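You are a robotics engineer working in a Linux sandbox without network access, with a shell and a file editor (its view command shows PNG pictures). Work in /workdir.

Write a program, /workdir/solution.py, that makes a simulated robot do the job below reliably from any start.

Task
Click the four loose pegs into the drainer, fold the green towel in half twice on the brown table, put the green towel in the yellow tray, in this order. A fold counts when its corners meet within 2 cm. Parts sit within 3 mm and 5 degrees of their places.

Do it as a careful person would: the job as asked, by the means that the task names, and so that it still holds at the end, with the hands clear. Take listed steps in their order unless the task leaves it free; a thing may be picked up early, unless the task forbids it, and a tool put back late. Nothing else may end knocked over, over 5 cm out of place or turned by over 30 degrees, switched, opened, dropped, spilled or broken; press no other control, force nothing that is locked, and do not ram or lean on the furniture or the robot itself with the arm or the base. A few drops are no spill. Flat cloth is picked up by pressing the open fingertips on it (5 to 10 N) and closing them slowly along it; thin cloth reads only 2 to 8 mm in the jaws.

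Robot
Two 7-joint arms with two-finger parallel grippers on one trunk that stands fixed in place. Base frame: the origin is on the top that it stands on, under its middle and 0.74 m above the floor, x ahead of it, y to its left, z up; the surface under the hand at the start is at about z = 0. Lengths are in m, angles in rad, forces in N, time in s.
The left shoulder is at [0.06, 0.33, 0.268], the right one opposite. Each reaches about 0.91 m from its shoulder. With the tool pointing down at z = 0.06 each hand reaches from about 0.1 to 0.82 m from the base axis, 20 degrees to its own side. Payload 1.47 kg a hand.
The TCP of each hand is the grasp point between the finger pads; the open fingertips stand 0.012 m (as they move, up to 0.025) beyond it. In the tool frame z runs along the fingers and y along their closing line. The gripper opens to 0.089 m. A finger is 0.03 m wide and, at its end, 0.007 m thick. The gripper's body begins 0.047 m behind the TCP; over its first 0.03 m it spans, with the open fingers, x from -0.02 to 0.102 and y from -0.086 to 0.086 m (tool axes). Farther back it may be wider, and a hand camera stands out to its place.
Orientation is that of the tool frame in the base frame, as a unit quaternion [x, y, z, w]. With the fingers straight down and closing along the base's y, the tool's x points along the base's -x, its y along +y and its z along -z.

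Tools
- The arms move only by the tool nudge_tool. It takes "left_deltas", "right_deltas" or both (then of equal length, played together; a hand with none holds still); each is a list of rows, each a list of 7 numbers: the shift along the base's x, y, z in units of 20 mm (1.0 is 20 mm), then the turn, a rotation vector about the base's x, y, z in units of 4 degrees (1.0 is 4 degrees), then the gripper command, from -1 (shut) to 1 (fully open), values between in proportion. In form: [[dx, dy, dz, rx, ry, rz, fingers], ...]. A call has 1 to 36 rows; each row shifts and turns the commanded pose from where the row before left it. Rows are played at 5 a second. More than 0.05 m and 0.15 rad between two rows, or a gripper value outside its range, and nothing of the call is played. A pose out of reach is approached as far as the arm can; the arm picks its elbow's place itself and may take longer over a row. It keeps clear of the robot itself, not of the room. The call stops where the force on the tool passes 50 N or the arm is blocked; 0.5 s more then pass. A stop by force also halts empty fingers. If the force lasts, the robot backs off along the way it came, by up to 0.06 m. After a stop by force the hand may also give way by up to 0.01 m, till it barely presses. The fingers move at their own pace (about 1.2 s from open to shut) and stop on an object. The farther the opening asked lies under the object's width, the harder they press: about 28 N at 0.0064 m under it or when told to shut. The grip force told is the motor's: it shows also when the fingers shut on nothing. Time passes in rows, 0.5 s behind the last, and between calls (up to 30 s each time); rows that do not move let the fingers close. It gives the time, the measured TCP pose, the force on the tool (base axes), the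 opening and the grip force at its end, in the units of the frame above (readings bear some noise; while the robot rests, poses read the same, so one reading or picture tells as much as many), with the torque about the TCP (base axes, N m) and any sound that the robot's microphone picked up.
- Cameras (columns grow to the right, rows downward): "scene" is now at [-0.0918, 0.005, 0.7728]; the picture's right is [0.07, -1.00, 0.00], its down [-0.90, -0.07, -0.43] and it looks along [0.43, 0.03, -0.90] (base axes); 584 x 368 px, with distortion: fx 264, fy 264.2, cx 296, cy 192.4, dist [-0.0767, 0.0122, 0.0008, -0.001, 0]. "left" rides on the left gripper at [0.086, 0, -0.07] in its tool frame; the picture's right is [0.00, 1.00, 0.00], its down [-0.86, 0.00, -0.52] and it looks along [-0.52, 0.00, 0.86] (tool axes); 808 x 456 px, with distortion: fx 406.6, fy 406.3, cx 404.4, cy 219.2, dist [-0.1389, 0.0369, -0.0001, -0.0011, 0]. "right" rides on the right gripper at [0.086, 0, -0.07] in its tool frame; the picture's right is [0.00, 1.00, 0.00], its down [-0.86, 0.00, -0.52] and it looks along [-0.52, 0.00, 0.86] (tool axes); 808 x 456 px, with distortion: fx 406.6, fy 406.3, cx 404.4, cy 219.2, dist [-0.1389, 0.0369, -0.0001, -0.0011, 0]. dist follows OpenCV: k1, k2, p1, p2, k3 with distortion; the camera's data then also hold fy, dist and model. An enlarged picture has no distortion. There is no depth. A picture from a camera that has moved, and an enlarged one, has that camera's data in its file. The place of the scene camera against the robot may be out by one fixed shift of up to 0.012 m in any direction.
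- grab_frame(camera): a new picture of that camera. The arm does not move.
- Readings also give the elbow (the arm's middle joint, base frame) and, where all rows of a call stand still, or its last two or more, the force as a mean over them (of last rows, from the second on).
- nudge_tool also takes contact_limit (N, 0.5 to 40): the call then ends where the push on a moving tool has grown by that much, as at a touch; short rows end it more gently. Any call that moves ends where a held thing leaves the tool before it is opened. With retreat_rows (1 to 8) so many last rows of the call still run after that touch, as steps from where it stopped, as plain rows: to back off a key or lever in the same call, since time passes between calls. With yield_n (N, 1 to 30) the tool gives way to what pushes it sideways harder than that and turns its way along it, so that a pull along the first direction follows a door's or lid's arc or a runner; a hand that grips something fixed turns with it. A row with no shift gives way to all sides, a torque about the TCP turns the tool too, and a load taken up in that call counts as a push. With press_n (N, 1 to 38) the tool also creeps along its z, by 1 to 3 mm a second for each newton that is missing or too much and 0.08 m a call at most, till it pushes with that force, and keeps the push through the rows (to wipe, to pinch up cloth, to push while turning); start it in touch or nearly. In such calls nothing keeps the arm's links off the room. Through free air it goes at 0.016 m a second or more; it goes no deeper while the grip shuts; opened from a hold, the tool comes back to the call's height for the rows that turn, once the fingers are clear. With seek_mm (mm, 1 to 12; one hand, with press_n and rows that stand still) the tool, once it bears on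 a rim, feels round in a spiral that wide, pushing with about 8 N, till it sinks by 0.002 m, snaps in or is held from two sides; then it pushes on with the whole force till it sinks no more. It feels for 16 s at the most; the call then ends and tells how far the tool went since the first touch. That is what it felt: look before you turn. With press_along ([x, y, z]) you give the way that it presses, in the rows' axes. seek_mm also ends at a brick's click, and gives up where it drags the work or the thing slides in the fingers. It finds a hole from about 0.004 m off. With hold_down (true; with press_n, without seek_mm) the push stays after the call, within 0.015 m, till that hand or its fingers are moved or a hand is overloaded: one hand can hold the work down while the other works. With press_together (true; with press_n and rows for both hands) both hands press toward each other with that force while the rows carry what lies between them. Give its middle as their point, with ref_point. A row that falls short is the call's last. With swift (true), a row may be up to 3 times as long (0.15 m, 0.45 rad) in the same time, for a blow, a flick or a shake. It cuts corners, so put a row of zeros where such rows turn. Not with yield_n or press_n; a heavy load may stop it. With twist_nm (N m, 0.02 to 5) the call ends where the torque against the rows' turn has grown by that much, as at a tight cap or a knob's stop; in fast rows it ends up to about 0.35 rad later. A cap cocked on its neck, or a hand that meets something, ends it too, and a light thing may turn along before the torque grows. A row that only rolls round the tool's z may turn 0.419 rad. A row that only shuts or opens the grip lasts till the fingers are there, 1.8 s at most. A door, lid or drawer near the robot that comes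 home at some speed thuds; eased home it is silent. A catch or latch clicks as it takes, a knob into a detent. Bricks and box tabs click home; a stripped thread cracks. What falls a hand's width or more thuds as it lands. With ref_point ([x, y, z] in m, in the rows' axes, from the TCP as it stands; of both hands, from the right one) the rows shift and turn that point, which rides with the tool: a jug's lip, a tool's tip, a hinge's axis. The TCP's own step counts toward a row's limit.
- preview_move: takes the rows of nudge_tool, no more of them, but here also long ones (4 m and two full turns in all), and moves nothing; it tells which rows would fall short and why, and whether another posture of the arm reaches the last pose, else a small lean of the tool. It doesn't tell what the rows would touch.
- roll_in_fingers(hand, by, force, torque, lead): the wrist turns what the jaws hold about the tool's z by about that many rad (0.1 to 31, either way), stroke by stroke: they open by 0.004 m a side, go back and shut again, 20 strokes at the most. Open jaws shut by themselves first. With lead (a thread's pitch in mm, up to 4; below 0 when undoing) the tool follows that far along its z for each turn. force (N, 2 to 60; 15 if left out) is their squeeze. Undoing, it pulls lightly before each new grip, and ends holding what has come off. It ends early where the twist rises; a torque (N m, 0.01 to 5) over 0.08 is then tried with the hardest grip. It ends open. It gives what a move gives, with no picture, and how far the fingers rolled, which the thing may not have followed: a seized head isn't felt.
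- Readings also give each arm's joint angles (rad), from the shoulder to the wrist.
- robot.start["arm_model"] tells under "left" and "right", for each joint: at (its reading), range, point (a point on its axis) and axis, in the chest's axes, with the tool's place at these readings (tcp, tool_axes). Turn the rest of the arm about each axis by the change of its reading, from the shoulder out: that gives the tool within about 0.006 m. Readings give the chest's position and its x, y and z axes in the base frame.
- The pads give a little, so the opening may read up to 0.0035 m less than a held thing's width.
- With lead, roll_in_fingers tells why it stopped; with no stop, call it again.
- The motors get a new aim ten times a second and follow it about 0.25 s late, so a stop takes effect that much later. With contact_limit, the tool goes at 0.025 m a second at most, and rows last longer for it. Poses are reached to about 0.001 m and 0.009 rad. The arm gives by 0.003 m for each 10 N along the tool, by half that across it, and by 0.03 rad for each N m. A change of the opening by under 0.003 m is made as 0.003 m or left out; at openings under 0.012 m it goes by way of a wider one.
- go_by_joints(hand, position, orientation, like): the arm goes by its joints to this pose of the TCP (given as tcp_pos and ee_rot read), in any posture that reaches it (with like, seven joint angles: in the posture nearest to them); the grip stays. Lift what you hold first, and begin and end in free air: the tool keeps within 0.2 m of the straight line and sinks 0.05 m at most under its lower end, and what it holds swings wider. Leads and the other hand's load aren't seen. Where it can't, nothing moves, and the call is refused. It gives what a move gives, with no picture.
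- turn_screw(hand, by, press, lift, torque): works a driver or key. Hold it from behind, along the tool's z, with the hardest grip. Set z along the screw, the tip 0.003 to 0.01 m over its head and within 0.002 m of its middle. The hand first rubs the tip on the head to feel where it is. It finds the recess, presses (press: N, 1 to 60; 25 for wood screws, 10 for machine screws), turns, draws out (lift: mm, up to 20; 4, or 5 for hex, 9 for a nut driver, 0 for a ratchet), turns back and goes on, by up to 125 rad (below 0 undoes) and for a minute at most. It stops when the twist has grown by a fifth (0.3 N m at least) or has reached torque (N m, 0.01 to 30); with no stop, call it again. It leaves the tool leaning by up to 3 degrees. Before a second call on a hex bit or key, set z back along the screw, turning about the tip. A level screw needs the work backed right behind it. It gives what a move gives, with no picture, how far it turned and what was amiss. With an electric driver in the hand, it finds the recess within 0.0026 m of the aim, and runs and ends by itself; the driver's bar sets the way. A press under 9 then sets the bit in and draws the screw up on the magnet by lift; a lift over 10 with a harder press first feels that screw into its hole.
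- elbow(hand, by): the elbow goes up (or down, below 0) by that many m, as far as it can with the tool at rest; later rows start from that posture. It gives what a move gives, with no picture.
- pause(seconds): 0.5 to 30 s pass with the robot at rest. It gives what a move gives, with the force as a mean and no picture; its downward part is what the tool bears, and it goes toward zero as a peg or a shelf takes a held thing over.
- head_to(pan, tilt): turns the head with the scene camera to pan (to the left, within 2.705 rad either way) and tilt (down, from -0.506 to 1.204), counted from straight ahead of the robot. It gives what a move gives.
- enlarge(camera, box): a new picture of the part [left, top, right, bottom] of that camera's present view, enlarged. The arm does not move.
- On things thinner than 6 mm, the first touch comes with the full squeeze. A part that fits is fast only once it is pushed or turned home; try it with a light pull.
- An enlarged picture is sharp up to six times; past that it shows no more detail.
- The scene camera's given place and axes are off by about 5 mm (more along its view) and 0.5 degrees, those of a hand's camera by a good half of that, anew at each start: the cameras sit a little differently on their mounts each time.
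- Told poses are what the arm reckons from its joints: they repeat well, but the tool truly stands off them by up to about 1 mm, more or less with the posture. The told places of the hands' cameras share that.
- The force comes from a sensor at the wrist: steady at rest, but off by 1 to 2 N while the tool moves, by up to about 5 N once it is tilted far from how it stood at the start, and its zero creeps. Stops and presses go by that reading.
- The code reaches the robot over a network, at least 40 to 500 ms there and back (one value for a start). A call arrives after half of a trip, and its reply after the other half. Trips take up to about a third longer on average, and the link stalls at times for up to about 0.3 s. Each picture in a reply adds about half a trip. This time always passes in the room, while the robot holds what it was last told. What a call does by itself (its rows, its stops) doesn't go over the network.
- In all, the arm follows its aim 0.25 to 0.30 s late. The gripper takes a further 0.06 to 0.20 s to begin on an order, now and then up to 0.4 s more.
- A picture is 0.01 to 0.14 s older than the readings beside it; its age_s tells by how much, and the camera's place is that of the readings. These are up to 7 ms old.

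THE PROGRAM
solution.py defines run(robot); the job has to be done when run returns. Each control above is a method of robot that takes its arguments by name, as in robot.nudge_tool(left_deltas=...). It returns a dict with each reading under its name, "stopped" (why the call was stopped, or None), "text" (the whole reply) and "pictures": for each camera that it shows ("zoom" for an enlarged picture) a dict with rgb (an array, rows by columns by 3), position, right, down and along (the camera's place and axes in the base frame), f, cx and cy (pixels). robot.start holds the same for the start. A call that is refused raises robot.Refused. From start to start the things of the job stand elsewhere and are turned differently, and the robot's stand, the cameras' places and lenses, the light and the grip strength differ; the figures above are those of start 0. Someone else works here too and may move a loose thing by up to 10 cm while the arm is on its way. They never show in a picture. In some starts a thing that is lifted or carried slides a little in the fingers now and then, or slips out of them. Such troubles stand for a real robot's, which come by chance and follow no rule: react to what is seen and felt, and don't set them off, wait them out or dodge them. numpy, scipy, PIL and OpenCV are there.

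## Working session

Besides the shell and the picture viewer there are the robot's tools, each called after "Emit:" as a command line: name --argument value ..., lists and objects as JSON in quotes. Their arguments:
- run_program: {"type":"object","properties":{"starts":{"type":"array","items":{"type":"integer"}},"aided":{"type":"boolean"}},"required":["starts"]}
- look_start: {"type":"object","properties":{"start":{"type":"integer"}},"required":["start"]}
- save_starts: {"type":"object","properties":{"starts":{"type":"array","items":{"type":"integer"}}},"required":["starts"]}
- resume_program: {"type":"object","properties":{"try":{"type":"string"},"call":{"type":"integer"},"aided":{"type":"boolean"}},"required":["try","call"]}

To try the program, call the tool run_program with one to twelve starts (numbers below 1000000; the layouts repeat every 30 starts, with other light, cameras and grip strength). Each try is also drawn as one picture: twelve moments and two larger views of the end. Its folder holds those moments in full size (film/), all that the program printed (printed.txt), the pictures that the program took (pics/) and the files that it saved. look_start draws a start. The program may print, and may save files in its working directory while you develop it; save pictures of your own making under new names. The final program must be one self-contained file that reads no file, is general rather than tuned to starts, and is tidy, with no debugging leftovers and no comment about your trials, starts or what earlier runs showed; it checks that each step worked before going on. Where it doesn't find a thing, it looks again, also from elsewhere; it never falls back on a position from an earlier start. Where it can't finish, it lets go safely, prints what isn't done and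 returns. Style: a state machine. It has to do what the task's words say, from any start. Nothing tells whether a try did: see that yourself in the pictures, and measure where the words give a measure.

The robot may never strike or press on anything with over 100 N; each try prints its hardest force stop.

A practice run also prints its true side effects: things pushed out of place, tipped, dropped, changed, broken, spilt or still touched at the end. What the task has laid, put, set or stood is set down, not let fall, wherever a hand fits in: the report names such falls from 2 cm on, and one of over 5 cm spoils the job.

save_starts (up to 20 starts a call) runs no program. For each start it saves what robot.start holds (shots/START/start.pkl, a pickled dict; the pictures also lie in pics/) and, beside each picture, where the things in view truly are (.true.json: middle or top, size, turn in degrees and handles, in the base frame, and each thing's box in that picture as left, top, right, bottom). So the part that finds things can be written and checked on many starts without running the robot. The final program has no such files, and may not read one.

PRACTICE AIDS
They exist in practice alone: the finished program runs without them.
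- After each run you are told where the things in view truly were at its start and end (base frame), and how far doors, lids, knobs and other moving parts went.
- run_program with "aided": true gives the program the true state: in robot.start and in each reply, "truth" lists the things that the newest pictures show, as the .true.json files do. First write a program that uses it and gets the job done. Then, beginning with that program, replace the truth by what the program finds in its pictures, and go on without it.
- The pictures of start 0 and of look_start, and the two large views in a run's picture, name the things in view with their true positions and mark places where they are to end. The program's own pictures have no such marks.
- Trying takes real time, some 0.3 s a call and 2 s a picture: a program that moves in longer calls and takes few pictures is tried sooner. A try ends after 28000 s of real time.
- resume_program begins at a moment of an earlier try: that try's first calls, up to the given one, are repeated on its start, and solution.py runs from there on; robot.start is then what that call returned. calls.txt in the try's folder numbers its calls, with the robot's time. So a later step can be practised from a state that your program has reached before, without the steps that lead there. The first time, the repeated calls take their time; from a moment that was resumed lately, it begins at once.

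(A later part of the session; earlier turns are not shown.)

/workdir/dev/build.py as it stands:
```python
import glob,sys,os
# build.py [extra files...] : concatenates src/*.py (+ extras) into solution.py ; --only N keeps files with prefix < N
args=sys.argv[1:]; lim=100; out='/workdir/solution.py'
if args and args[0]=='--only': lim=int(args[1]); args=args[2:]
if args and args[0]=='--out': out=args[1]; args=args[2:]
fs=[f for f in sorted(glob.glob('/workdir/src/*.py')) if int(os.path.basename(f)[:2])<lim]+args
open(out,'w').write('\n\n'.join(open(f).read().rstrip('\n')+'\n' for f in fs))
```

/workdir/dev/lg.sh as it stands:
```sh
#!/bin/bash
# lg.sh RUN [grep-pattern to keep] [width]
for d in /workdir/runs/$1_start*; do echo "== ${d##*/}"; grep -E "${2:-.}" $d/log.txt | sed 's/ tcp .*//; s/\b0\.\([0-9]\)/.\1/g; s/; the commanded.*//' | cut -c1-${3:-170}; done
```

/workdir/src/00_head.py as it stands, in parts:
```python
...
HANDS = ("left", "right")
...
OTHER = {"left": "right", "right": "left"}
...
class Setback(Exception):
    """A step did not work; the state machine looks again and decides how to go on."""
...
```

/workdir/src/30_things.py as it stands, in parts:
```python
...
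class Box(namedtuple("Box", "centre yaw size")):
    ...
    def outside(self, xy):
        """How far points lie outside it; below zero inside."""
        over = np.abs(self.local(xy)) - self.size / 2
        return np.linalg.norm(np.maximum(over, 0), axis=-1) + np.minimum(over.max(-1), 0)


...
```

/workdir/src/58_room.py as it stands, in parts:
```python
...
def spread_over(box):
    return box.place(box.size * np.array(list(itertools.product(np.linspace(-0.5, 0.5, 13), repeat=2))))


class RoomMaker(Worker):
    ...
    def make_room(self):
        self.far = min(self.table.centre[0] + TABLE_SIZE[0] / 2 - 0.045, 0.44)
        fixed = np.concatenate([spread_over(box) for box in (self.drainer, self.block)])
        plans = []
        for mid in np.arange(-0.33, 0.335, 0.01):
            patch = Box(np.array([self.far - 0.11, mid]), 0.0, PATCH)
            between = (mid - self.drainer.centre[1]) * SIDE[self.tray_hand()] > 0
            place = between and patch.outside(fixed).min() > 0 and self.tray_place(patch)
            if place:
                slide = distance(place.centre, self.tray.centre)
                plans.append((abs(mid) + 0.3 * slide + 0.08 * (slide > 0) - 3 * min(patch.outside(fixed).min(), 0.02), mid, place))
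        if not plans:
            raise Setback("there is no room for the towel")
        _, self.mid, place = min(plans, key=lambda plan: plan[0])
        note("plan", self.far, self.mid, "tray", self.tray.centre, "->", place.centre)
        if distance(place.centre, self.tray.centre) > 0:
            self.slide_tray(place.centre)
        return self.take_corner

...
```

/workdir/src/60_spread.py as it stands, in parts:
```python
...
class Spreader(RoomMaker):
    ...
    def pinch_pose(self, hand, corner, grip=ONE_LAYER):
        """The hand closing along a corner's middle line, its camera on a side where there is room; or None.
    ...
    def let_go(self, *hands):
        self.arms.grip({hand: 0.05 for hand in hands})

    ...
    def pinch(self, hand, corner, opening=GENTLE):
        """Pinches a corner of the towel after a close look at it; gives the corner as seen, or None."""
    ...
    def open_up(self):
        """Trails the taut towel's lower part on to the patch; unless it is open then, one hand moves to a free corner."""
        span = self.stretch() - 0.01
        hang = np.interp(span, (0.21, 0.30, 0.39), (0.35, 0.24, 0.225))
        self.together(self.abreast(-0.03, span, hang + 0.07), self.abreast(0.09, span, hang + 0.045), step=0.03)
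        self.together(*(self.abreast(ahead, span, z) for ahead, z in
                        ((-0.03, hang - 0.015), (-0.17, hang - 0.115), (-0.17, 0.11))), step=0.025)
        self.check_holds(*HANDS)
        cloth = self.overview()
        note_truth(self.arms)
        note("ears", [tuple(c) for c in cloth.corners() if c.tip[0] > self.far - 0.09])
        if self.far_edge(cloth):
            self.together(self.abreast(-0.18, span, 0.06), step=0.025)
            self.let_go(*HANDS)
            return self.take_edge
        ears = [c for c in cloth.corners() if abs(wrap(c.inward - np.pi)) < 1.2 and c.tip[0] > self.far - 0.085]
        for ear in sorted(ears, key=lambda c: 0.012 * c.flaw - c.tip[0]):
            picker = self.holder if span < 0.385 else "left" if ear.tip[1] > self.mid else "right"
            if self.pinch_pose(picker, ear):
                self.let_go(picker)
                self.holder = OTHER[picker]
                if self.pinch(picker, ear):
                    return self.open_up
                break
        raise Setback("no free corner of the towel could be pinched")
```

View /workdir/view/a.png

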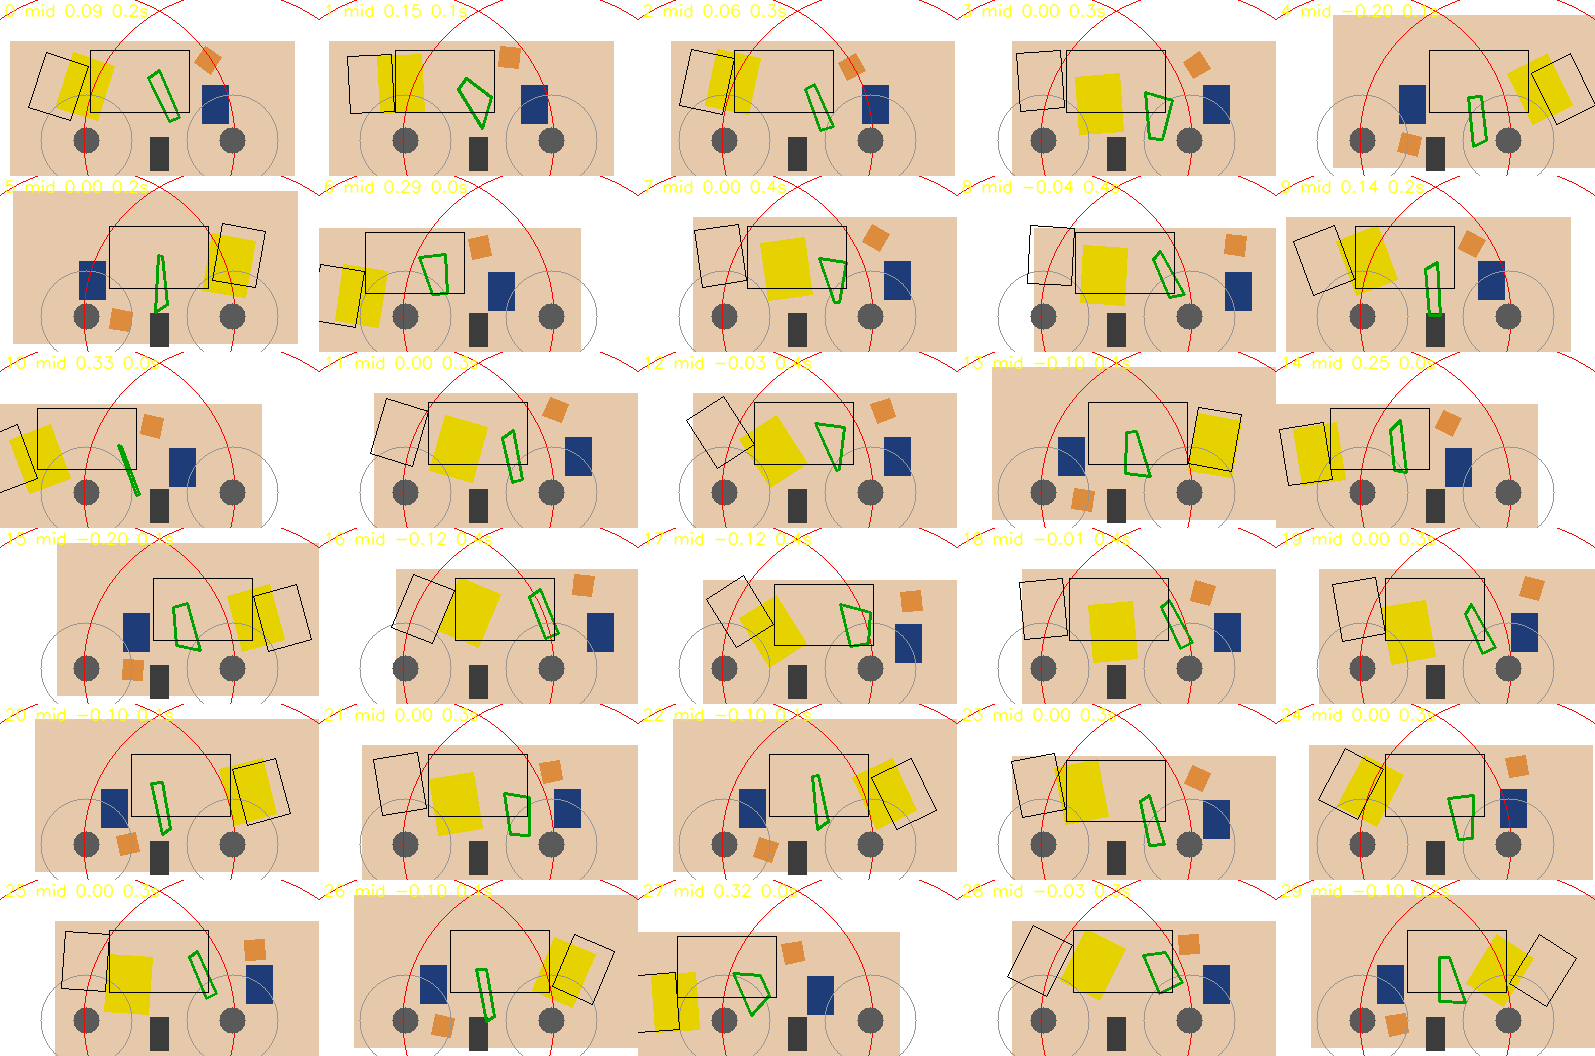

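```bash
cd /workdir; python - <<'E'
s=open('src/58_room.py').read()
s=s.replace("plans.append((abs(mid) + 0.3 * slide + 0.08 * (slide > 0) - 3 * min(patch.outside(fixed).min(), 0.02), mid, place))",
"""elbow_room = min(patch.outside(spread_over(self.drainer)).min(), 0.015)
                plans.append((abs(mid) + 0.3 * slide + 0.08 * (slide > 0) - 3 * elbow_room, mid, place))""")
open('src/58_room.py','w').write(s)
s=open('src/60_spread.py').read()
a=s.index("        for ear in sorted(ears, key=lambda c: 0.012"); 
s=s[:a]+'''
        def doubt(ear, picker):
            due = self.holder if span < 0.385 else "left" if ear.tip[1] > self.mid else "right"
            return 0.012 * ear.flaw - ear.tip[0] + 0.1 * (picker != due)

        choices = [(ear, picker) for ear in ears for picker in HANDS if self.pinch_pose(picker, ear)]
        if not choices:
            raise Setback("no corner of the towel lies free")
        ear, picker = min(choices, key=lambda choice: doubt(*choice))
        self.let_go(picker)
        self.holder = OTHER[picker]
        if not self.pinch(picker, ear):
            raise Setback("the towel's free corner could not be pinched")
        return self.open_up
'''
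open('src/60_spread.py','w').write(s)
E
python dev/build.py dev/rec.py dev/x_cloth.py; cd /tmp && python /workdir/dev/mock2.py 2>&1 | tail -8
```

```text
take_tail -> open_up
open_up -> open_up
open_up -> take_edge
take_edge -> fold_once
fold_once -> fold_twice
fold_twice -> carry
carry -> tidy_up
tidy_up -> None
```

Emit:
run_program --starts '[1,6,9,12,14,17,25,27,5,15,26,29]' --aided true

```text
start 1: the program ran to its end; ended at 270 s after 162 calls; force stops 0; side effects: tea towel is still touched; picture: runs/028_start1/film.png
truly, at the start (base frame, m): drainer peg middle [0.461, -0.168, 0.061], turned 85.0 degrees; drainer peg middle [0.411, -0.164, 0.061], turned 85.0 degrees; drainer peg middle [0.465, -0.118, 0.061], turned 85.0 degrees; drainer peg middle [0.415, -0.114, 0.061], turned 85.0 degrees; green towel middle [0.237, 0.003, 0.02], its own corners [[0.327, 0.04, 0.001], [0.231, 0.059, 0.001], [0.118, -0.018, 0.001], [0.187, 0.055, 0.01]], 20% lying open; brown table top [0.165, 0.03, 0.0], turned -90.0 degrees; yellow tray top [0.319, 0.352, 0.004], turned -87.0 degrees; glassware drainer middle [0.225, -0.255, 0.064], turned 90.0 degrees; peg block middle [0.438, -0.141, 0.01], turned 85.0 degrees; yellow tray middle [0.319, 0.352, 0.011], turned 93.0 degrees
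truly, at the end (base frame, m): drainer peg middle [0.225, -0.284, 0.073], turned 91.0 degrees; drainer peg middle [0.28, -0.284, 0.073], turned 72.0 degrees; drainer peg middle [0.225, -0.226, 0.073], turned 77.0 degrees; drainer peg middle [0.281, -0.226, 0.073], turned 77.0 degrees; green towel middle [0.33, 0.132, 0.012], its own corners [[0.469, -0.039, 0.008], [0.271, -0.038, 0.086], [0.254, 0.302, 0.015], [0.427, 0.324, 0.001]], 70% lying open; brown table top [0.165, 0.03, 0.0], turned -90.0 degrees; yellow tray top [0.321, 0.476, 0.004], turned -87.0 degrees; yellow tray middle [0.321, 0.476, 0.011], turned 93.0 degrees; peg block middle [0.438, -0.141, 0.01], turned 86.0 degrees; glassware drainer middle [0.225, -0.255, 0.064], turned 90.0 degrees

start 6: the program ran to its end; ended at 314 s after 193 calls; force stops 0; side effects: tea towel is still touched; picture: runs/028_start6/film.png
truly, at the start (base frame, m): drainer peg middle [0.405, -0.026, 0.061], turned 102.0 degrees; drainer peg middle [0.356, -0.037, 0.061], turned 102.0 degrees; drainer peg middle [0.394, 0.023, 0.061], turned 102.0 degrees; drainer peg middle [0.345, 0.012, 0.061], turned 102.0 degrees; green towel middle [0.267, 0.178, 0.022], its own corners [[0.361, 0.233, 0.001], [0.278, 0.245, 0.001], [0.163, 0.209, 0.001], [0.224, 0.197, 0.033]], 21% lying open; brown table top [0.115, 0.18, 0.0], turned -90.0 degrees; peg block middle [0.375, -0.007, 0.01], turned 102.0 degrees; glassware drainer middle [0.175, -0.105, 0.064], turned 90.0 degrees; yellow tray middle [0.155, 0.533, 0.011], turned 81.0 degrees
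truly, at the end (base frame, m): drainer peg middle [0.175, -0.134, 0.073], turned 121.0 degrees; drainer peg middle [0.175, -0.076, 0.073], turned 124.0 degrees; drainer peg middle [0.231, -0.134, 0.073], turned 104.0 degrees; drainer peg middle [0.231, -0.076, 0.073], turned 105.0 degrees; green towel middle [0.364, 0.404, 0.035], its own corners [[0.354, 0.507, 0.199], [0.316, 0.445, 0.015], [0.366, 0.214, 0.002], [0.447, 0.381, 0.001]], 28% lying open; brown table top [0.115, 0.18, 0.0], turned -90.0 degrees; peg block middle [0.376, -0.007, 0.01], turned 103.0 degrees; yellow tray middle [0.155, 0.638, 0.011], turned 81.0 degrees; glassware drainer middle [0.175, -0.105, 0.064], turned 90.0 degrees

start 9: the program ran to its end; ended at 188 s after 137 calls; force stops 0; side effects: none; picture: runs/028_start9/film.png
truly, at the start (base frame, m): drainer peg middle [0.398, -0.199, 0.061], turned 61.0 degrees; drainer peg middle [0.355, -0.174, 0.061], turned 61.0 degrees; drainer peg middle [0.423, -0.155, 0.061], turned 61.0 degrees; drainer peg middle [0.379, -0.131, 0.061], turned 61.0 degrees; green towel middle [0.188, -0.006, 0.022], its own corners [[0.287, -0.016, 0.001], [0.203, 0.04, 0.001], [0.068, 0.027, 0.001], [0.153, 0.049, 0.001]], 19% lying open; brown table top [0.165, 0.03, 0.0], turned -90.0 degrees; yellow tray top [0.316, 0.312, 0.004], turned -69.0 degrees; peg block middle [0.389, -0.165, 0.01], turned 61.0 degrees; glassware drainer middle [0.225, -0.255, 0.064], turned 90.0 degrees; yellow tray middle [0.316, 0.312, 0.011], turned 111.0 degrees
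truly, at the end (base frame, m): drainer peg middle [0.225, -0.284, 0.073], turned 56.0 degrees; drainer peg middle [0.281, -0.284, 0.073], turned 46.0 degrees; drainer peg middle [0.281, -0.226, 0.073], turned 63.0 degrees; drainer peg middle [0.225, -0.226, 0.073], turned 61.0 degrees; green towel middle [0.188, -0.006, 0.022], its own corners [[0.287, -0.016, 0.001], [0.203, 0.04, 0.001], [0.068, 0.027, 0.001], [0.153, 0.049, 0.001]], 19% lying open; brown table top [0.165, 0.03, 0.0], turned -90.0 degrees; yellow tray top [0.315, 0.507, 0.004], turned -69.0 degrees; peg block middle [0.389, -0.165, 0.01], turned 61.0 degrees; glassware drainer middle [0.225, -0.255, 0.064], turned 90.0 degrees

start 12: the program ran to its end; ended at 448 s after 226 calls; force stops 0; side effects: tea towel is still touched; picture: runs/028_start12/film.png
truly, at the start (base frame, m): drainer peg middle [0.465, -0.405, 0.061], turned 110.0 degrees; drainer peg middle [0.418, -0.422, 0.061], turned 110.0 degrees; drainer peg middle [0.448, -0.358, 0.061], turned 110.0 degrees; drainer peg middle [0.401, -0.375, 0.061], turned 110.0 degrees; green towel middle [0.289, -0.156, 0.021], its own corners [[0.39, -0.126, 0.001], [0.291, -0.111, 0.001], [0.165, -0.193, 0.001], [0.258, -0.128, 0.041]], 21% lying open; brown table top [0.165, -0.17, 0.0], turned -90.0 degrees; yellow tray top [0.246, 0.11, 0.004], turned -57.0 degrees; glassware drainer middle [0.225, -0.455, 0.064], turned 90.0 degrees; peg block middle [0.433, -0.39, 0.01], turned 110.0 degrees; yellow tray middle [0.246, 0.11, 0.011], turned 123.0 degrees
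truly, at the end (base frame, m): drainer peg middle [0.225, -0.426, 0.073], turned 91.0 degrees; drainer peg middle [0.281, -0.426, 0.073], turned 104.0 degrees; drainer peg middle [0.281, -0.484, 0.073], turned 78.0 degrees; drainer peg middle [0.225, -0.484, 0.073], turned 50.0 degrees; green towel middle [0.374, 0.044, 0.117], its own corners [[0.45, 0.169, 0.159], [0.349, 0.074, 0.289], [0.423, 0.042, 0.001], [0.384, -0.051, 0.023]], 19% lying open; brown table top [0.165, -0.17, 0.0], turned -90.0 degrees; yellow tray top [0.336, 0.339, 0.004], turned -57.0 degrees; peg block middle [0.433, -0.39, 0.01], turned 111.0 degrees; yellow tray middle [0.336, 0.339, 0.011], turned 123.0 degrees

start 14: the program ran to its end; ended at 426 s after 236 calls; force stops 0; side effects: tea towel is still touched; picture: runs/028_start14/film.png
truly, at the start (base frame, m): drainer peg middle [0.387, -0.091, 0.061], turned 64.0 degrees; drainer peg middle [0.342, -0.069, 0.061], turned 64.0 degrees; drainer peg middle [0.409, -0.046, 0.061], turned 64.0 degrees; drainer peg middle [0.364, -0.024, 0.061], turned 64.0 degrees; green towel middle [0.267, 0.146, 0.023], its own corners [[0.362, 0.146, 0.001], [0.285, 0.2, 0.001], [0.154, 0.177, 0.001], [0.224, 0.198, 0.013]], 20% lying open; brown table top [0.115, 0.18, 0.0], turned -90.0 degrees; peg block middle [0.376, -0.058, 0.01], turned 64.0 degrees; glassware drainer middle [0.175, -0.105, 0.064], turned 90.0 degrees; yellow tray middle [0.235, 0.528, 0.011], turned 99.0 degrees
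truly, at the end (base frame, m): drainer peg middle [0.231, -0.134, 0.073], turned 77.0 degrees; drainer peg middle [0.175, -0.076, 0.073], turned 86.0 degrees; drainer peg middle [0.231, -0.076, 0.073], turned 80.0 degrees; drainer peg middle [0.175, -0.134, 0.073], turned 77.0 degrees; green towel middle [0.261, 0.23, 0.013], its own corners [[0.315, 0.046, 0.003], [0.287, 0.088, 0.002], [0.281, 0.319, 0.075], [0.33, 0.296, 0.001]], 46% lying open; brown table top [0.115, 0.18, 0.0], turned -90.0 degrees; yellow tray top [0.234, 0.571, 0.004], turned -82.0 degrees; yellow tray middle [0.234, 0.571, 0.011], turned 98.0 degrees; peg block middle [0.375, -0.058, 0.01], turned 64.0 degrees; glassware drainer middle [0.175, -0.105, 0.064], turned 90.0 degrees

start 17: the program ran to its end; ended at 355 s after 227 calls; force stops 0; side effects: tea towel is still touched; picture: runs/028_start17/film.png
truly, at the start (base frame, m): drainer peg middle [0.395, -0.541, 0.061], turned 95.0 degrees; drainer peg middle [0.345, -0.545, 0.061], turned 95.0 degrees; drainer peg middle [0.391, -0.491, 0.061], turned 95.0 degrees; drainer peg middle [0.341, -0.495, 0.061], turned 95.0 degrees; green towel middle [0.266, -0.268, 0.018], its own corners [[0.37, -0.22, 0.001], [0.274, -0.216, 0.001], [0.161, -0.239, 0.001], [0.22, -0.265, 0.029]], 20% lying open; brown table top [0.115, -0.22, 0.0], turned -90.0 degrees; yellow tray top [0.23, 0.111, 0.004], turned -58.0 degrees; peg block middle [0.368, -0.518, 0.01], turned 95.0 degrees; glassware drainer middle [0.175, -0.505, 0.064], turned 90.0 degrees; yellow tray middle [0.23, 0.111, 0.011], turned 122.0 degrees
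truly, at the end (base frame, m): drainer peg middle [0.231, -0.534, 0.073], turned 81.0 degrees; drainer peg middle [0.175, -0.476, 0.073], turned 81.0 degrees; drainer peg middle [0.175, -0.534, 0.073], turned 73.0 degrees; drainer peg middle [0.231, -0.476, 0.073], turned 87.0 degrees; green towel middle [0.269, -0.204, 0.019], its own corners [[0.348, -0.232, 0.001], [0.249, -0.329, 0.056], [0.386, -0.115, 0.001], [0.305, -0.005, 0.001]], 39% lying open; brown table top [0.115, -0.22, 0.0], turned -90.0 degrees; yellow tray top [0.318, 0.248, 0.004], turned -59.0 degrees; glassware drainer middle [0.175, -0.505, 0.064], turned 90.0 degrees; peg block middle [0.368, -0.518, 0.01], turned 95.0 degrees; yellow tray middle [0.318, 0.248, 0.011], turned 121.0 degrees

start 25: the program ran to its end; ended at 172 s after 131 calls; force stops 0; side effects: none; picture: runs/028_start25/film.png
truly, at the start (base frame, m): drainer peg middle [0.409, -0.459, 0.061], turned 93.0 degrees; drainer peg middle [0.359, -0.461, 0.061], turned 93.0 degrees; drainer peg middle [0.407, -0.409, 0.061], turned 93.0 degrees; drainer peg middle [0.357, -0.411, 0.061], turned 93.0 degrees; green towel middle [0.281, -0.208, 0.022], its own corners [[0.377, -0.173, 0.001], [0.276, -0.16, 0.001], [0.162, -0.212, 0.001], [0.24, -0.176, 0.03]], 17% lying open; brown table top [0.165, -0.17, 0.0], turned -90.0 degrees; yellow tray top [0.226, 0.142, 0.004], turned -94.0 degrees; peg block middle [0.383, -0.435, 0.01], turned 93.0 degrees; glassware drainer middle [0.225, -0.455, 0.064], turned 90.0 degrees; yellow tray middle [0.226, 0.142, 0.011], turned 86.0 degrees
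truly, at the end (base frame, m): drainer peg middle [0.281, -0.484, 0.073], turned 75.0 degrees; drainer peg middle [0.28, -0.426, 0.073], turned 93.0 degrees; drainer peg middle [0.225, -0.426, 0.073], turned 75.0 degrees; drainer peg middle [0.225, -0.484, 0.073], turned 64.0 degrees; green towel middle [0.281, -0.208, 0.022], its own corners [[0.377, -0.173, 0.001], [0.276, -0.16, 0.001], [0.162, -0.212, 0.001], [0.24, -0.176, 0.03]], 17% lying open; brown table top [0.165, -0.17, 0.0], turned -90.0 degrees; yellow tray top [0.333, 0.337, 0.004], turned -93.0 degrees; peg block middle [0.383, -0.435, 0.01], turned 93.0 degrees; glassware drainer middle [0.225, -0.455, 0.064], turned 90.0 degrees

start 27: the program ran to its end; ended at 465 s after 236 calls; force stops 0; side effects: tea towel is still touched; picture: runs/028_start27/film.png
truly, at the start (base frame, m): drainer peg middle [0.398, -0.001, 0.061], turned 101.0 degrees; drainer peg middle [0.349, -0.011, 0.061], turned 101.0 degrees; drainer peg middle [0.389, 0.048, 0.061], turned 101.0 degrees; drainer peg middle [0.34, 0.038, 0.061], turned 101.0 degrees; green towel middle [0.197, 0.201, 0.022], its own corners [[0.297, 0.248, 0.001], [0.202, 0.26, 0.001], [0.084, 0.207, 0.002], [0.156, 0.214, 0.037]], 20% lying open; brown table top [0.115, 0.18, 0.0], turned -90.0 degrees; peg block middle [0.369, 0.019, 0.01], turned 101.0 degrees; yellow tray middle [0.144, 0.555, 0.011], turned 94.0 degrees
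truly, at the end (base frame, m): drainer peg middle [0.231, -0.076, 0.073], turned 77.0 degrees; drainer peg middle [0.175, -0.134, 0.073], turned 75.0 degrees; drainer peg middle [0.231, -0.135, 0.073], turned 70.0 degrees; drainer peg middle [0.175, -0.076, 0.073], turned 97.0 degrees; green towel middle [0.249, 0.267, 0.015], its own corners [[0.326, 0.235, 0.001], [0.253, 0.104, 0.096], [0.391, 0.345, 0.004], [0.179, 0.471, 0.001]], 60% lying open; brown table top [0.115, 0.18, 0.0], turned -90.0 degrees; yellow tray top [0.143, 0.634, 0.004], turned -86.0 degrees; peg block middle [0.369, 0.018, 0.01], turned 101.0 degrees; glassware drainer middle [0.175, -0.105, 0.064], turned 90.0 degrees; yellow tray middle [0.143, 0.634, 0.011], turned 94.0 degrees

start 5: the program ran to its end; ended at 344 s after 155 calls; force stops 0; side effects: none; picture: runs/028_start5/film.png
truly, at the start (base frame, m): drainer peg middle [0.024, 0.204, 0.061], turned -99.0 degrees; drainer peg middle [0.073, 0.196, 0.061], turned -99.0 degrees; drainer peg middle [0.015, 0.155, 0.061], turned -99.0 degrees; drainer peg middle [0.065, 0.147, 0.061], turned -99.0 degrees; green towel middle [0.206, 0.015, 0.023], its own corners [[0.101, 0.026, 0.001], [0.182, -0.026, 0.001], [0.337, 0.004, 0.001], [0.233, -0.034, 0.02]], 20% lying open; brown table top [0.285, 0.02, 0.0], turned 90.0 degrees; yellow tray top [0.292, -0.316, 0.004], turned 80.0 degrees; glassware drainer middle [0.225, 0.305, 0.064], turned -90.0 degrees
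truly, at the end (base frame, m): drainer peg middle [0.024, 0.204, 0.061], turned -99.0 degrees; drainer peg middle [0.073, 0.196, 0.061], turned -99.0 degrees; drainer peg middle [0.015, 0.155, 0.061], turned -99.0 degrees; drainer peg middle [0.065, 0.147, 0.061], turned -99.0 degrees; green towel middle [0.311, -0.317, 0.022], its own corners [[0.193, -0.301, 0.039], [0.445, -0.285, 0.024], [0.186, -0.334, 0.029], [0.199, -0.32, 0.022]], 23% lying open; brown table top [0.285, 0.02, 0.0], turned 90.0 degrees; yellow tray top [0.292, -0.315, 0.004], turned 80.0 degrees; yellow tray middle [0.292, -0.315, 0.011], turned -100.0 degrees; glassware drainer middle [0.225, 0.305, 0.064], turned -90.0 degrees

start 15: the program ran to its end; ended at 469 s after 229 calls; force stops 0; side effects: tea towel is still touched; picture: runs/028_start15/film.png
truly, at the start (base frame, m): drainer peg middle [0.03, 0.146, 0.061], turned -92.0 degrees; drainer peg middle [0.08, 0.145, 0.061], turned -92.0 degrees; drainer peg middle [0.028, 0.096, 0.061], turned -92.0 degrees; drainer peg middle [0.078, 0.095, 0.061], turned -92.0 degrees; green towel middle [0.236, -0.116, 0.022], its own corners [[0.126, -0.159, 0.001], [0.215, -0.166, 0.001], [0.358, -0.126, 0.001], [0.258, -0.147, 0.037]], 19% lying open; brown table top [0.285, -0.18, 0.0], turned 90.0 degrees; yellow tray top [0.291, -0.439, 0.004], turned 105.0 degrees; glassware drainer middle [0.225, 0.105, 0.064], turned -90.0 degrees; yellow tray middle [0.291, -0.439, 0.011], turned -75.0 degrees; peg block middle [0.054, 0.12, 0.01], turned -92.0 degrees
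truly, at the end (base frame, m): drainer peg middle [0.03, 0.146, 0.061], turned -92.0 degrees; drainer peg middle [0.08, 0.145, 0.061], turned -92.0 degrees; drainer peg middle [0.028, 0.096, 0.061], turned -92.0 degrees; drainer peg middle [0.078, 0.095, 0.061], turned -92.0 degrees; green towel middle [0.28, -0.212, 0.019], its own corners [[0.372, -0.102, 0.004], [0.302, -0.018, 0.004], [0.316, -0.261, 0.001], [0.282, -0.379, 0.082]], 45% lying open; brown table top [0.285, -0.18, 0.0], turned 90.0 degrees; yellow tray top [0.292, -0.556, 0.004], turned 105.0 degrees; yellow tray middle [0.292, -0.556, 0.011], turned -75.0 degrees; glassware drainer middle [0.225, 0.105, 0.064], turned -90.0 degrees; peg block middle [0.054, 0.12, 0.01], turned -92.0 degrees

start 26: the program ran to its end; ended at 253 s after 118 calls; force stops 0; side effects: tea towel is still touched; picture: runs/028_start26/film.png
truly, at the start (base frame, m): drainer peg middle [0.015, 0.191, 0.061], turned -101.0 degrees; drainer peg middle [0.065, 0.181, 0.061], turned -101.0 degrees; drainer peg middle [0.006, 0.141, 0.061], turned -101.0 degrees; drainer peg middle [0.055, 0.132, 0.061], turned -101.0 degrees; green towel middle [0.171, -0.011, 0.019], its own corners [[0.068, -0.027, 0.001], [0.154, -0.065, 0.001], [0.292, -0.036, 0.001], [0.202, -0.048, 0.033]], 20% lying open; brown table top [0.285, -0.08, 0.0], turned 90.0 degrees; yellow tray top [0.28, -0.387, 0.004], turned 67.0 degrees; glassware drainer middle [0.225, 0.205, 0.064], turned -90.0 degrees; yellow tray middle [0.28, -0.387, 0.011], turned -113.0 degrees
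truly, at the end (base frame, m): drainer peg middle [0.015, 0.191, 0.061], turned -101.0 degrees; drainer peg middle [0.065, 0.181, 0.061], turned -101.0 degrees; drainer peg middle [0.006, 0.141, 0.061], turned -101.0 degrees; drainer peg middle [0.055, 0.132, 0.061], turned -101.0 degrees; green towel middle [0.406, -0.208, 0.043], its own corners [[0.409, -0.006, 0.001], [0.396, -0.12, 0.001], [0.345, -0.321, 0.174], [0.305, -0.333, 0.002]], 34% lying open; brown table top [0.285, -0.08, 0.0], turned 90.0 degrees; yellow tray top [0.308, -0.462, 0.004], turned 67.0 degrees; yellow tray middle [0.308, -0.462, 0.011], turned -113.0 degrees; glassware drainer middle [0.225, 0.205, 0.064], turned -90.0 degrees; peg block middle [0.035, 0.161, 0.01], turned -101.0 degrees

start 29: the program ran to its end; ended at 311 s after 154 calls; force stops 0; side effects: none; picture: runs/028_start29/film.png
truly, at the start (base frame, m): drainer peg middle [0.013, 0.194, 0.061], turned -80.0 degrees; drainer peg middle [0.063, 0.202, 0.061], turned -80.0 degrees; drainer peg middle [0.022, 0.144, 0.061], turned -80.0 degrees; drainer peg middle [0.071, 0.153, 0.061], turned -80.0 degrees; green towel middle [0.221, -0.056, 0.023], its own corners [[0.115, -0.097, 0.001], [0.215, -0.111, 0.001], [0.351, -0.048, 0.001], [0.238, -0.097, 0.018]], 21% lying open; brown table top [0.285, -0.08, 0.0], turned 90.0 degrees; yellow tray top [0.288, -0.294, 0.004], turned 58.0 degrees; glassware drainer middle [0.225, 0.205, 0.064], turned -90.0 degrees; yellow tray middle [0.288, -0.294, 0.011], turned -122.0 degrees
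truly, at the end (base frame, m): drainer peg middle [0.013, 0.194, 0.061], turned -80.0 degrees; drainer peg middle [0.063, 0.202, 0.061], turned -80.0 degrees; drainer peg middle [0.022, 0.144, 0.061], turned -80.0 degrees; drainer peg middle [0.071, 0.153, 0.061], turned -80.0 degrees; green towel middle [0.411, -0.091, 0.013], its own corners [[0.342, -0.285, 0.001], [0.357, -0.192, 0.001], [0.406, 0.082, 0.003], [0.352, -0.047, 0.001]], 38% lying open; brown table top [0.285, -0.08, 0.0], turned 90.0 degrees; yellow tray top [0.289, -0.475, 0.004], turned 58.0 degrees; glassware drainer middle [0.225, 0.205, 0.064], turned -90.0 degrees; yellow tray middle [0.289, -0.475, 0.011], turned -122.0 degrees; peg block middle [0.042, 0.173, 0.01], turned -80.0 degrees
```

```bash
cd /workdir; dev/lg.sh 028 'SETBACK|stretch|corner (l|r)|pinched|plan|Error|tips' 135 | sed 's/\[[^]]*\] w/w/; s/corner \(left\|right\) (\[[^]]*\] [^ ]*/\1 flaw/' 
```

```text
== 028_start1
c104 t150 v23 plan .44 .14 tray [.318,.354] -> [.318,.474]
c118 t179 v27 left flaw 8) true#2 49mm z0.001
c122 t187 v27 pinched left (.0253 .0064 1.5) w .002
c128 t201 v29 right flaw 8) true#0 7mm z0.013
c133 t211 v29 pinched right (.0251 .0085 6 .006) w 0
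c136 t214 v30 right flaw 7.275) true#0 20mm z0.014
c140 t223 v30 pinched right (.0253 .0068 .4) w .0032
c143 t230 v30 stretch .4034 (.002 .0032)
c149 t242 v32 right flaw 8) true#1 2mm z0.001
c153 t250 v32 pinched right (.0246 .0056 0) w .002
c156 t257 v32 stretch .365 (.002 .002)
c161 t270 v33 SETBACK stopped in row 2 (left hand): the arm was blocked (upper arm on something outside)
== 028_start12
c104 t156 v23 plan .44 -.05 tray [.248,.112] -> [.338,.337]
c118 t189 v27 right flaw 8) true#3 57mm z0.041
c122 t197 v27 pinched right (.0267 .006 1.3) w 0
c126 t202 v28 right flaw 8) true#3 55mm z0.028
c130 t212 v28 pinched right (.0272 .0032 7.4) w .0024
c136 t228 v30 left flaw 3.409) true#0 48mm z0.001
c140 t237 v30 pinched left (.0267 .0064 1.6) w .0024
c143 t244 v30 stretch .324 (.0024 .0024)
c146 t251 v31 SETBACK no corner of the towel lies free
c153 t266 v34 right flaw .9826) true#3 2mm z0.003
c157 t275 v34 pinched right (.0256 .0044 0) w .0016
c163 t290 v36 left flaw 3.534) true#1 42mm z0.001
c167 t298 v36 pinched left (.0261 .006 2.4) w .0028
c170 t306 v36 stretch .4342 (.0028 .0016)
c176 t319 v38 right flaw .8438) true#2 4mm z0.006
c180 t328 v38 pinched right (.0247 .0044 0) w .0016
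c183 t336 v38 stretch .3707 (.0028 .0012)
c183 t336 v38 SETBACK the towel slipped out
c194 t364 v41 right flaw 3.951) true#3 20mm z0.001
c198 t378 v41 pinched right (.0247 .0044 .4) w .002
c205 t397 v43 left flaw 8) true#1 45mm z0.001
c209 t405 v43 pinched left (.0249 .0064 .9) w .0024
c212 t412 v43 stretch .3738 (.0024 .002)
c218 t426 v45 right flaw .6354) true#0 1mm z0.005
c222 t441 v45 pinched right (.0245 .0072 .1) w .0016
c225 t447 v45 SETBACK stopped in row 1 (right hand): the held thing left the tool
== 028_start14
c104 t147 v23 plan .4191 .23 tray [.236,.527] -> [.236,.572]
c119 t178 v27 left flaw 3.085) true#0 32mm z0.001
c123 t186 v27 pinched left (.026 .0064 1.6) w .002
c130 t203 v29 right flaw .6916) true#2 2mm z0.001
c134 t216 v29 pinched right (.0241 .0068 .3) w 0
c138 t221 v30 right flaw 1.037) true#2 2mm z0.001
c142 t229 v30 pinched right (.0241 .0056 .2) w .0016
c143 t232 v30 SETBACK stopped in row 9 (right hand): the held thing left the tool
c152 t251 v33 right flaw .8935) true#2 1mm z0.008
c156 t259 v33 pinched right (.0239 .0072 .7) w .0016
c159 t266 v33 stretch .4399 (.002 .0016)
c165 t278 v35 right flaw .9923) true#3 1mm z0.001
c169 t287 v35 pinched right (.0238 .0052 .3) w .0016
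c172 t293 v35 stretch .3254 (.002 .0016)
c178 t305 v37 corner left None 
c178 t305 v37 SETBACK the towel's free corner could not be pinched
c190 t331 v40 left flaw 5.411) true#3 67mm z0.001
c194 t340 v40 pinched left (.0255 .0064 .5) w .0024
c201 t356 v42 right flaw 3.565) true#1 18mm z0.001
c206 t366 v42 pinched right (.0239 .0116 13.3 .0068) w 0
c209 t369 v43 right flaw 3.892) true#1 11mm z0.001
c213 t378 v43 pinched right (.0236 .0056 .2) w .0028
c216 t384 v43 stretch .3597 (.0024 .0028)
c222 t398 v45 left flaw 2.972) true#2 66mm z0.005
c226 t406 v45 pinched left (.0255 .006 .1) w .0024
c229 t412 v45 stretch .2603 (.0024 .0028)
c235 t425 v47 corner right None 
c235 t425 v47 SETBACK the towel's free corner could not be pinched
== 028_start15
c10 t12 v5 plan .44 -.19 tray [.293,-.437] -> [.293,-.557]
c24 t43 v9 right flaw .5848) true#2 2mm z0.001
c29 t52 v9 pinched right (.0261 .008 .1 .0075) w 0
c32 t55 v10 right flaw 1.779) true#2 1mm z0.001
c36 t62 v10 pinched right (.0262 .004 .5) w .0013
c37 t66 v10 SETBACK the towel slipped out
c48 t90 v13 right flaw 3.051) true#1 69mm z0.001
c52 t98 v13 pinched right (.0254 .004 1.8) w .0025
c58 t117 v15 left flaw 1.016) true#3 0mm z0.001
c62 t125 v15 pinched left (.024 .002 7.3) w .002
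c65 t132 v15 stretch .378 (.002 .002)
c71 t145 v17 right flaw 1.028) true#2 3mm z0.001
c75 t159 v17 pinched right (.0246 .0053 0) w .0015
c78 t165 v17 SETBACK stopped in row 2 (right hand): the held thing left the tool
c90 t188 v20 right flaw 1.347) true#3 1mm z0.002
c94 t196 v20 pinched right (.025 .0073 0) w .002
c101 t212 v22 left flaw 1.249) true#1 4mm z0.001
c105 t220 v22 pinched left (.0242 .0047 .9) w .002
c108 t227 v22 stretch .4402 (.002 .0015)
c114 t239 v24 left flaw .4947) true#0 0mm z0.001
c118 t246 v24 pinched left (.024 .006 0) w .0015
c121 t254 v24 stretch .37 (.0015 .0015)
c127 t264 v26 right flaw 8) true#2 15mm z0.001
c131 t272 v26 pinched right (.025 .0045 .6) w .002
c134 t280 v26 stretch .44 (.0015 .002)
c140 t292 v28 left flaw 3.1) true#1 6mm z0.010
c144 t300 v28 pinched left (.0239 .0047 .6) w .0025
c147 t306 v28 stretch .3524 (.0025 .002)
c153 t318 v30 right flaw 2.905) true#3 4mm z0.010
c157 t326 v30 pinched right (.0247 .0027 3.9) w .0025
c159 t332 v30 stretch .4175 (.0025 .0025)
c165 t344 v32 left flaw .5642) true#0 1mm z0.001
c169 t351 v32 pinched left (.0242 .0045 .1) w 0
c173 t356 v33 left flaw 2.535) true#0 5mm z0.002
c177 t364 v33 pinched left (.0239 .002 5.5) w .002
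c180 t370 v33 stretch .3324 (.002 .0025)
c186 t381 v35 right flaw 1.388) true#2 2mm z0.001
c190 t390 v35 pinched right (.025 .0025 1) w .0015
c193 t397 v35 stretch .44 (.002 .0015)
c199 t408 v37 left flaw 4.353) true#1 4mm z0.011
c203 t416 v37 pinched left (.024 .0053 .4) w .0025
c206 t422 v37 stretch .3604 (.0025 .0015)
c212 t435 v39 right flaw 8) true#3 20mm z0.001
c216 t443 v39 pinched right (.0249 .0027 9.4) w .0025
c219 t450 v39 stretch .4098 (.0025 .0025)
c225 t461 v41 left flaw .6583) true#0 2mm z0.005
c229 t469 v41 pinched left (.0242 .004 .5) w .0015
== 028_start17
c104 t126 v23 plan .4176 -.14 tray [.229,.113] -> [.319,.248]
c118 t152 v27 right flaw 8) true#0 43mm z0.001
c122 t164 v27 pinched right (.0271 .0073 3.1) w .0073
c129 t180 v29 left flaw 2.481) true#2 8mm z0.001
c133 t187 v29 pinched left (.0248 .0059 .7) w 0
c137 t192 v30 left flaw 2.21) true#2 4mm z0.004
c141 t199 v30 pinched left (.0252 .0067 .3) w .0017
c142 t201 v30 SETBACK stopped in row 8 (left hand): the held thing left the tool
c151 t217 v33 left flaw 1.672) true#2 4mm z0.005
c155 t224 v33 pinched left (.025 .0053 .5) w .0017
c158 t231 v33 stretch .4388 (.0011 .0025)
c158 t231 v33 SETBACK the towel slipped out
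c167 t248 v36 left flaw 8) true#2 19mm z0.031
c171 t256 v36 pinched left (.0258 .0064 2.4) w .0017
c174 t264 v36 stretch .4389 (.0017 .0025)
c180 t274 v38 left flaw 2.105) true#3 2mm z0.001
c184 t281 v38 pinched left (.0251 .0064 1.2) w .0017
c187 t286 v38 stretch .3426 (.0017 .0025)
c193 t298 v40 right flaw 5.153) true#1 49mm z0.001
c197 t305 v40 pinched right (.0252 .0073 .9) w .0028
c199 t310 v40 stretch .4048 (.0017 .0025)
c205 t322 v42 left flaw 4.261) true#2 0mm z0.001
c209 t330 v42 pinched left (.0252 .0059 .6) w 0
c213 t335 v43 left flaw 1.94) true#2 5mm z0.001
c217 t342 v43 pinched left (.0251 .0056 .2) w 0
c221 t346 v44 left flaw 1.571) true#2 2mm z0.001
c225 t353 v44 pinched left (.025 .0064 .1) w .0008
c226 t355 v44 SETBACK the towel's free corner could not be pinched
== 028_start25
c104 t118 v23 plan .44 2.776e-16 tray [.23,.141] -> [.335,.336]
c118 t147 v26 SETBACK the left hand fell short of its aim
c124 t159 v28 SETBACK the left hand fell short of its aim
c130 t172 v30 SETBACK the left hand fell short of its aim
== 028_start26
c10 t13 v5 plan .44 -.09 tray [.278,-.387] -> [.308,-.462]
c24 t44 v9 right flaw 8) true#2 42mm z0.001
c28 t57 v9 pinched right (.0252 .0073 3.6) w .0073
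c35 t74 v11 left flaw 8) true#0 0mm z0.002
c39 t87 v11 pinched left (.0254 .0073 .1) w 0
c43 t92 v12 left flaw 8) true#0 0mm z0.002
c47 t105 v12 pinched left (.0252 .0065 .1) w 0
c51 t109 v13 left flaw 8) true#0 0mm z0.002
c55 t118 v13 pinched left (.0253 .0059 .1) w 0
c56 t121 v13 SETBACK the towel's tail could not be pinched
c65 t142 v16 left flaw 8) true#0 1mm z0.003
c69 t150 v16 pinched left (.0252 .0027 1.9) w 0
c73 t155 v17 left flaw 8) true#0 2mm z0.001
c77 t168 v17 pinched left (.0253 .0065 2.2) w 0
c81 t172 v18 left flaw 8) true#0 2mm z0.001
c85 t185 v18 pinched left (.0252 .0065 .1) w 0
c86 t187 v18 SETBACK the towel's tail could not be pinched
c96 t207 v21 left flaw 8) true#0 1mm z0.004
c100 t215 v21 pinched left (.0252 .0057 .5) w 0
c104 t219 v22 left flaw 8) true#0 0mm z0.002
c108 t232 v22 pinched left (.0252 .0067 .1) w 0
c112 t237 v23 left flaw 8) true#0 0mm z0.003
c116 t250 v23 pinched left (.0253 .0067 .1) w 0
c117 t252 v23 SETBACK the towel's tail could not be pinched
== 028_start27
c104 t151 v23 plan .4191 .3 tray [.144,.556] -> [.144,.631]
c119 t186 v27 left flaw 8) true#0 47mm z0.001
c123 t199 v27 pinched left (.0262 .007 2.7) w .007
c129 t216 v29 right flaw 4.602) true#2 71mm z0.002
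c134 t225 v29 pinched right (.0269 .0101 13.3 .0055) w .0027
c136 t231 v29 stretch .3425 (.0023 .0027)
c142 t243 v31 left flaw 3.647) true#1 2mm z0.016
c146 t258 v31 pinched left (.0247 .0055 0) w .002
c148 t264 v31 stretch .3101 (.002 .0027)
c154 t279 v33 left flaw 8) true#0 35mm z0.001
c158 t292 v33 pinched left (.0254 .007 3) w .007
c161 t299 v33 stretch .3336 (.002 .0027)
c164 t305 v34 SETBACK no corner of the towel lies free
c172 t323 v37 left flaw 1.25) true#2 1mm z0.001
c176 t331 v37 pinched left (.0249 .0051 .2) w .0016
c182 t349 v39 right flaw 8) true#0 3mm z0.001
c186 t357 v39 pinched right (.0252 .0047 .1) w 0
c190 t362 v40 right flaw 4.949) true#0 2mm z0.001
c194 t371 v40 pinched right (.0246 .0059 0) w .0016
c195 t374 v40 SETBACK stopped in row 10 (left hand): the held thing left the tool
c208 t400 v43 left flaw .9696) true#3 0mm z0.001
c212 t409 v43 pinched left (.0247 .0051 .1) w .002
c219 t426 v45 right flaw 1.884) true#1 20mm z0.011
c223 t435 v45 pinched right (.0245 .0051 .8) w .0027
c226 t443 v45 stretch .4111 (.002 .0027)
c232 t456 v47 left flaw .6158) true#2 1mm z0.001
c236 t465 v47 pinched left (.0248 .0051 .3) w .0016
== 028_start29
c10 t13 v5 plan .44 -.09 tray [.288,-.293] -> [.288,-.473]
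c24 t43 v9 right flaw 2.41) true#0 23mm z0.001
c29 t52 v9 pinched right (.0264 .0106 12.9 .0057) w .0027
c35 t66 v11 left flaw 2.579) true#2 5mm z0.009
c39 t74 v11 pinched left (.0246 .0057 .2) w .0019
c42 t81 v11 stretch .4359 (.0015 .0027)
c48 t92 v13 left flaw 1.077) true#3 2mm z0.002
c52 t99 v13 pinched left (.0247 .0068 .3) w .0015
c55 t105 v13 stretch .341 (.0015 .0023)
c64 t123 v16 left flaw .5889) true#2 3mm z0.001
c67 t129 v16 pinched left (.0247 .0011 3.2) w .0011
c71 t133 v17 left flaw 1.776) true#2 2mm z0.002
c74 t140 v17 pinched left (.0245 .0019 6.3) w .0019
c76 t143 v18 right flaw 1.882) true#1 4mm z0.001
c79 t149 v18 pinched right (.025 .0023 7.3) w .0023
c83 t160 v19 SETBACK a corner of the towel's lower half does not lie free
c90 t174 v22 right flaw .9303) true#3 1mm z0.002
c94 t182 v22 pinched right (.0253 .0061 .1) w .0015
c101 t198 v24 left flaw 5.199) true#1 17mm z0.014
c105 t206 v24 pinched left (.0246 .0061 1.1) w .0023
c108 t213 v24 stretch .4307 (.0023 .0015)
c114 t225 v26 right flaw .5522) true#2 1mm z0.001
c118 t232 v26 pinched right (.025 .0049 .1) w .0015
c120 t237 v26 stretch .365 (.0023 .0015)
c126 t250 v28 left flaw .86) true#3 3mm z0.001
c130 t258 v28 pinched left (.0245 .0057 0) w .0015
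c133 t265 v28 stretch .2627 (.0015 0)
c133 t265 v28 SETBACK the towel slipped out
c145 t291 v31 right flaw 1.567) true#0 2mm z0.004
c149 t300 v31 pinched right (.0251 .0065 0) w .0015
c153 t311 v31 SETBACK stopped in row 14 (right hand): the held thing left the tool
== 028_start5
c10 t13 v5 plan .44 2.776e-16 tray [.293,-.316] -> [.338,-.361]
c24 t45 v9 left flaw 2.93) true#0 9mm z0.001
c28 t55 v9 pinched left (.0277 .0048 1.8) w .0024
c34 t73 v11 right flaw 1.495) true#2 15mm z0.002
c38 t81 v11 pinched right (.0252 .0065 .6) w .0024
c41 t88 v11 stretch .3794 (.0024 .0024)
c47 t100 v13 left flaw 2.554) true#1 8mm z0.014
c51 t108 v13 pinched left (.0248 .0048 .2) w .002
c54 t114 v13 stretch .3392 (.002 .0024)
c60 t128 v15 right flaw 2.39) true#0 2mm z0.001
c60 t128 v15 SETBACK the towel's free corner could not be pinched
c69 t150 v18 right flaw 1.107) true#3 2mm z0.005
c73 t158 v18 pinched right (.0245 .0051 0) w .0017
c76 t166 v18 stretch .4402 (.002 .0017)
c82 t178 v20 right flaw 1.614) true#2 5mm z0.017
c86 t186 v20 pinched right (.0246 .0068 0) w .002
c89 t193 v20 stretch .3375 (.002 .002)
c99 t211 v23 left flaw 1.288) true#0 2mm z0.001
c102 t218 v23 pinched left (.0247 .0017 14.1) w .0017
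c104 t221 v24 right flaw .7515) true#3 2mm z0.001
c107 t228 v24 pinched right (.0246 .0024 4.8) w .0024
c112 t238 v26 tips ([.473,.16] -2.441 3.055) ([.461,-.216] 2.276 .6981) .3274
c125 t270 v30 pinched left (.0252 .0027 10.9) w .0027
c135 t299 v33 pinched right (.0268 .0044 10.8) w .0044
== 028_start6
c104 t132 v23 plan .4191 .28 tray [.155,.532] -> [.155,.637]
c119 t164 v27 left flaw 1.515) true#0 5mm z0.001
c123 t173 v27 pinched left (.0273 .0058 2.5) w .0011
c126 t177 v28 left flaw 5.659) true#0 2mm z0.001
c130 t184 v28 pinched left (.0254 .0043 .1) w 0
c133 t188 v29 left flaw 5.334) true#0 2mm z0.003
c137 t196 v29 pinched left (.0256 .0072 .8) w .0022
c143 t210 v31 right flaw 8) true#2 3mm z0.006
c147 t222 v31 pinched right (.0255 .0068 3.9) w .0065
c148 t223 v31 SETBACK stopped in row 3 (right hand): the held thing left the tool
c157 t242 v34 right flaw 6.851) true#2 2mm z0.011
c161 t254 v34 pinched right (.0257 .0047 3.2) w .0047
c162 t256 v34 SETBACK stopped in row 3 (right hand): the held thing left the tool
c171 t274 v37 right flaw 8) true#2 3mm z0.008
c175 t283 v37 pinched right (.0256 .0058 .5) w .0011
c179 t287 v38 right flaw 8) true#2 3mm z0.006
c183 t300 v38 pinched right (.0257 .0068 1.4) w 0
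c187 t304 v39 right flaw 8) true#2 3mm z0.004
c191 t312 v39 pinched right (.0257 .005 2.5) w .0011
c192 t314 v39 SETBACK the towel's tail could not be pinched
== 028_start9
c104 t127 v23 plan .44 .13 tray [.313,.312] -> [.313,.507]
c118 t155 v27 left flaw 8) true#2 48mm z0.001
c120 t157 v27 SETBACK the left hand fell short of its aim
c126 t170 v30 left flaw 8) true#2 46mm z0.001
c128 t173 v30 SETBACK the left hand fell short of its aim
c134 t185 v33 left flaw 8) true#2 48mm z0.001
c136 t187 v33 SETBACK the left hand fell short of its aim
```

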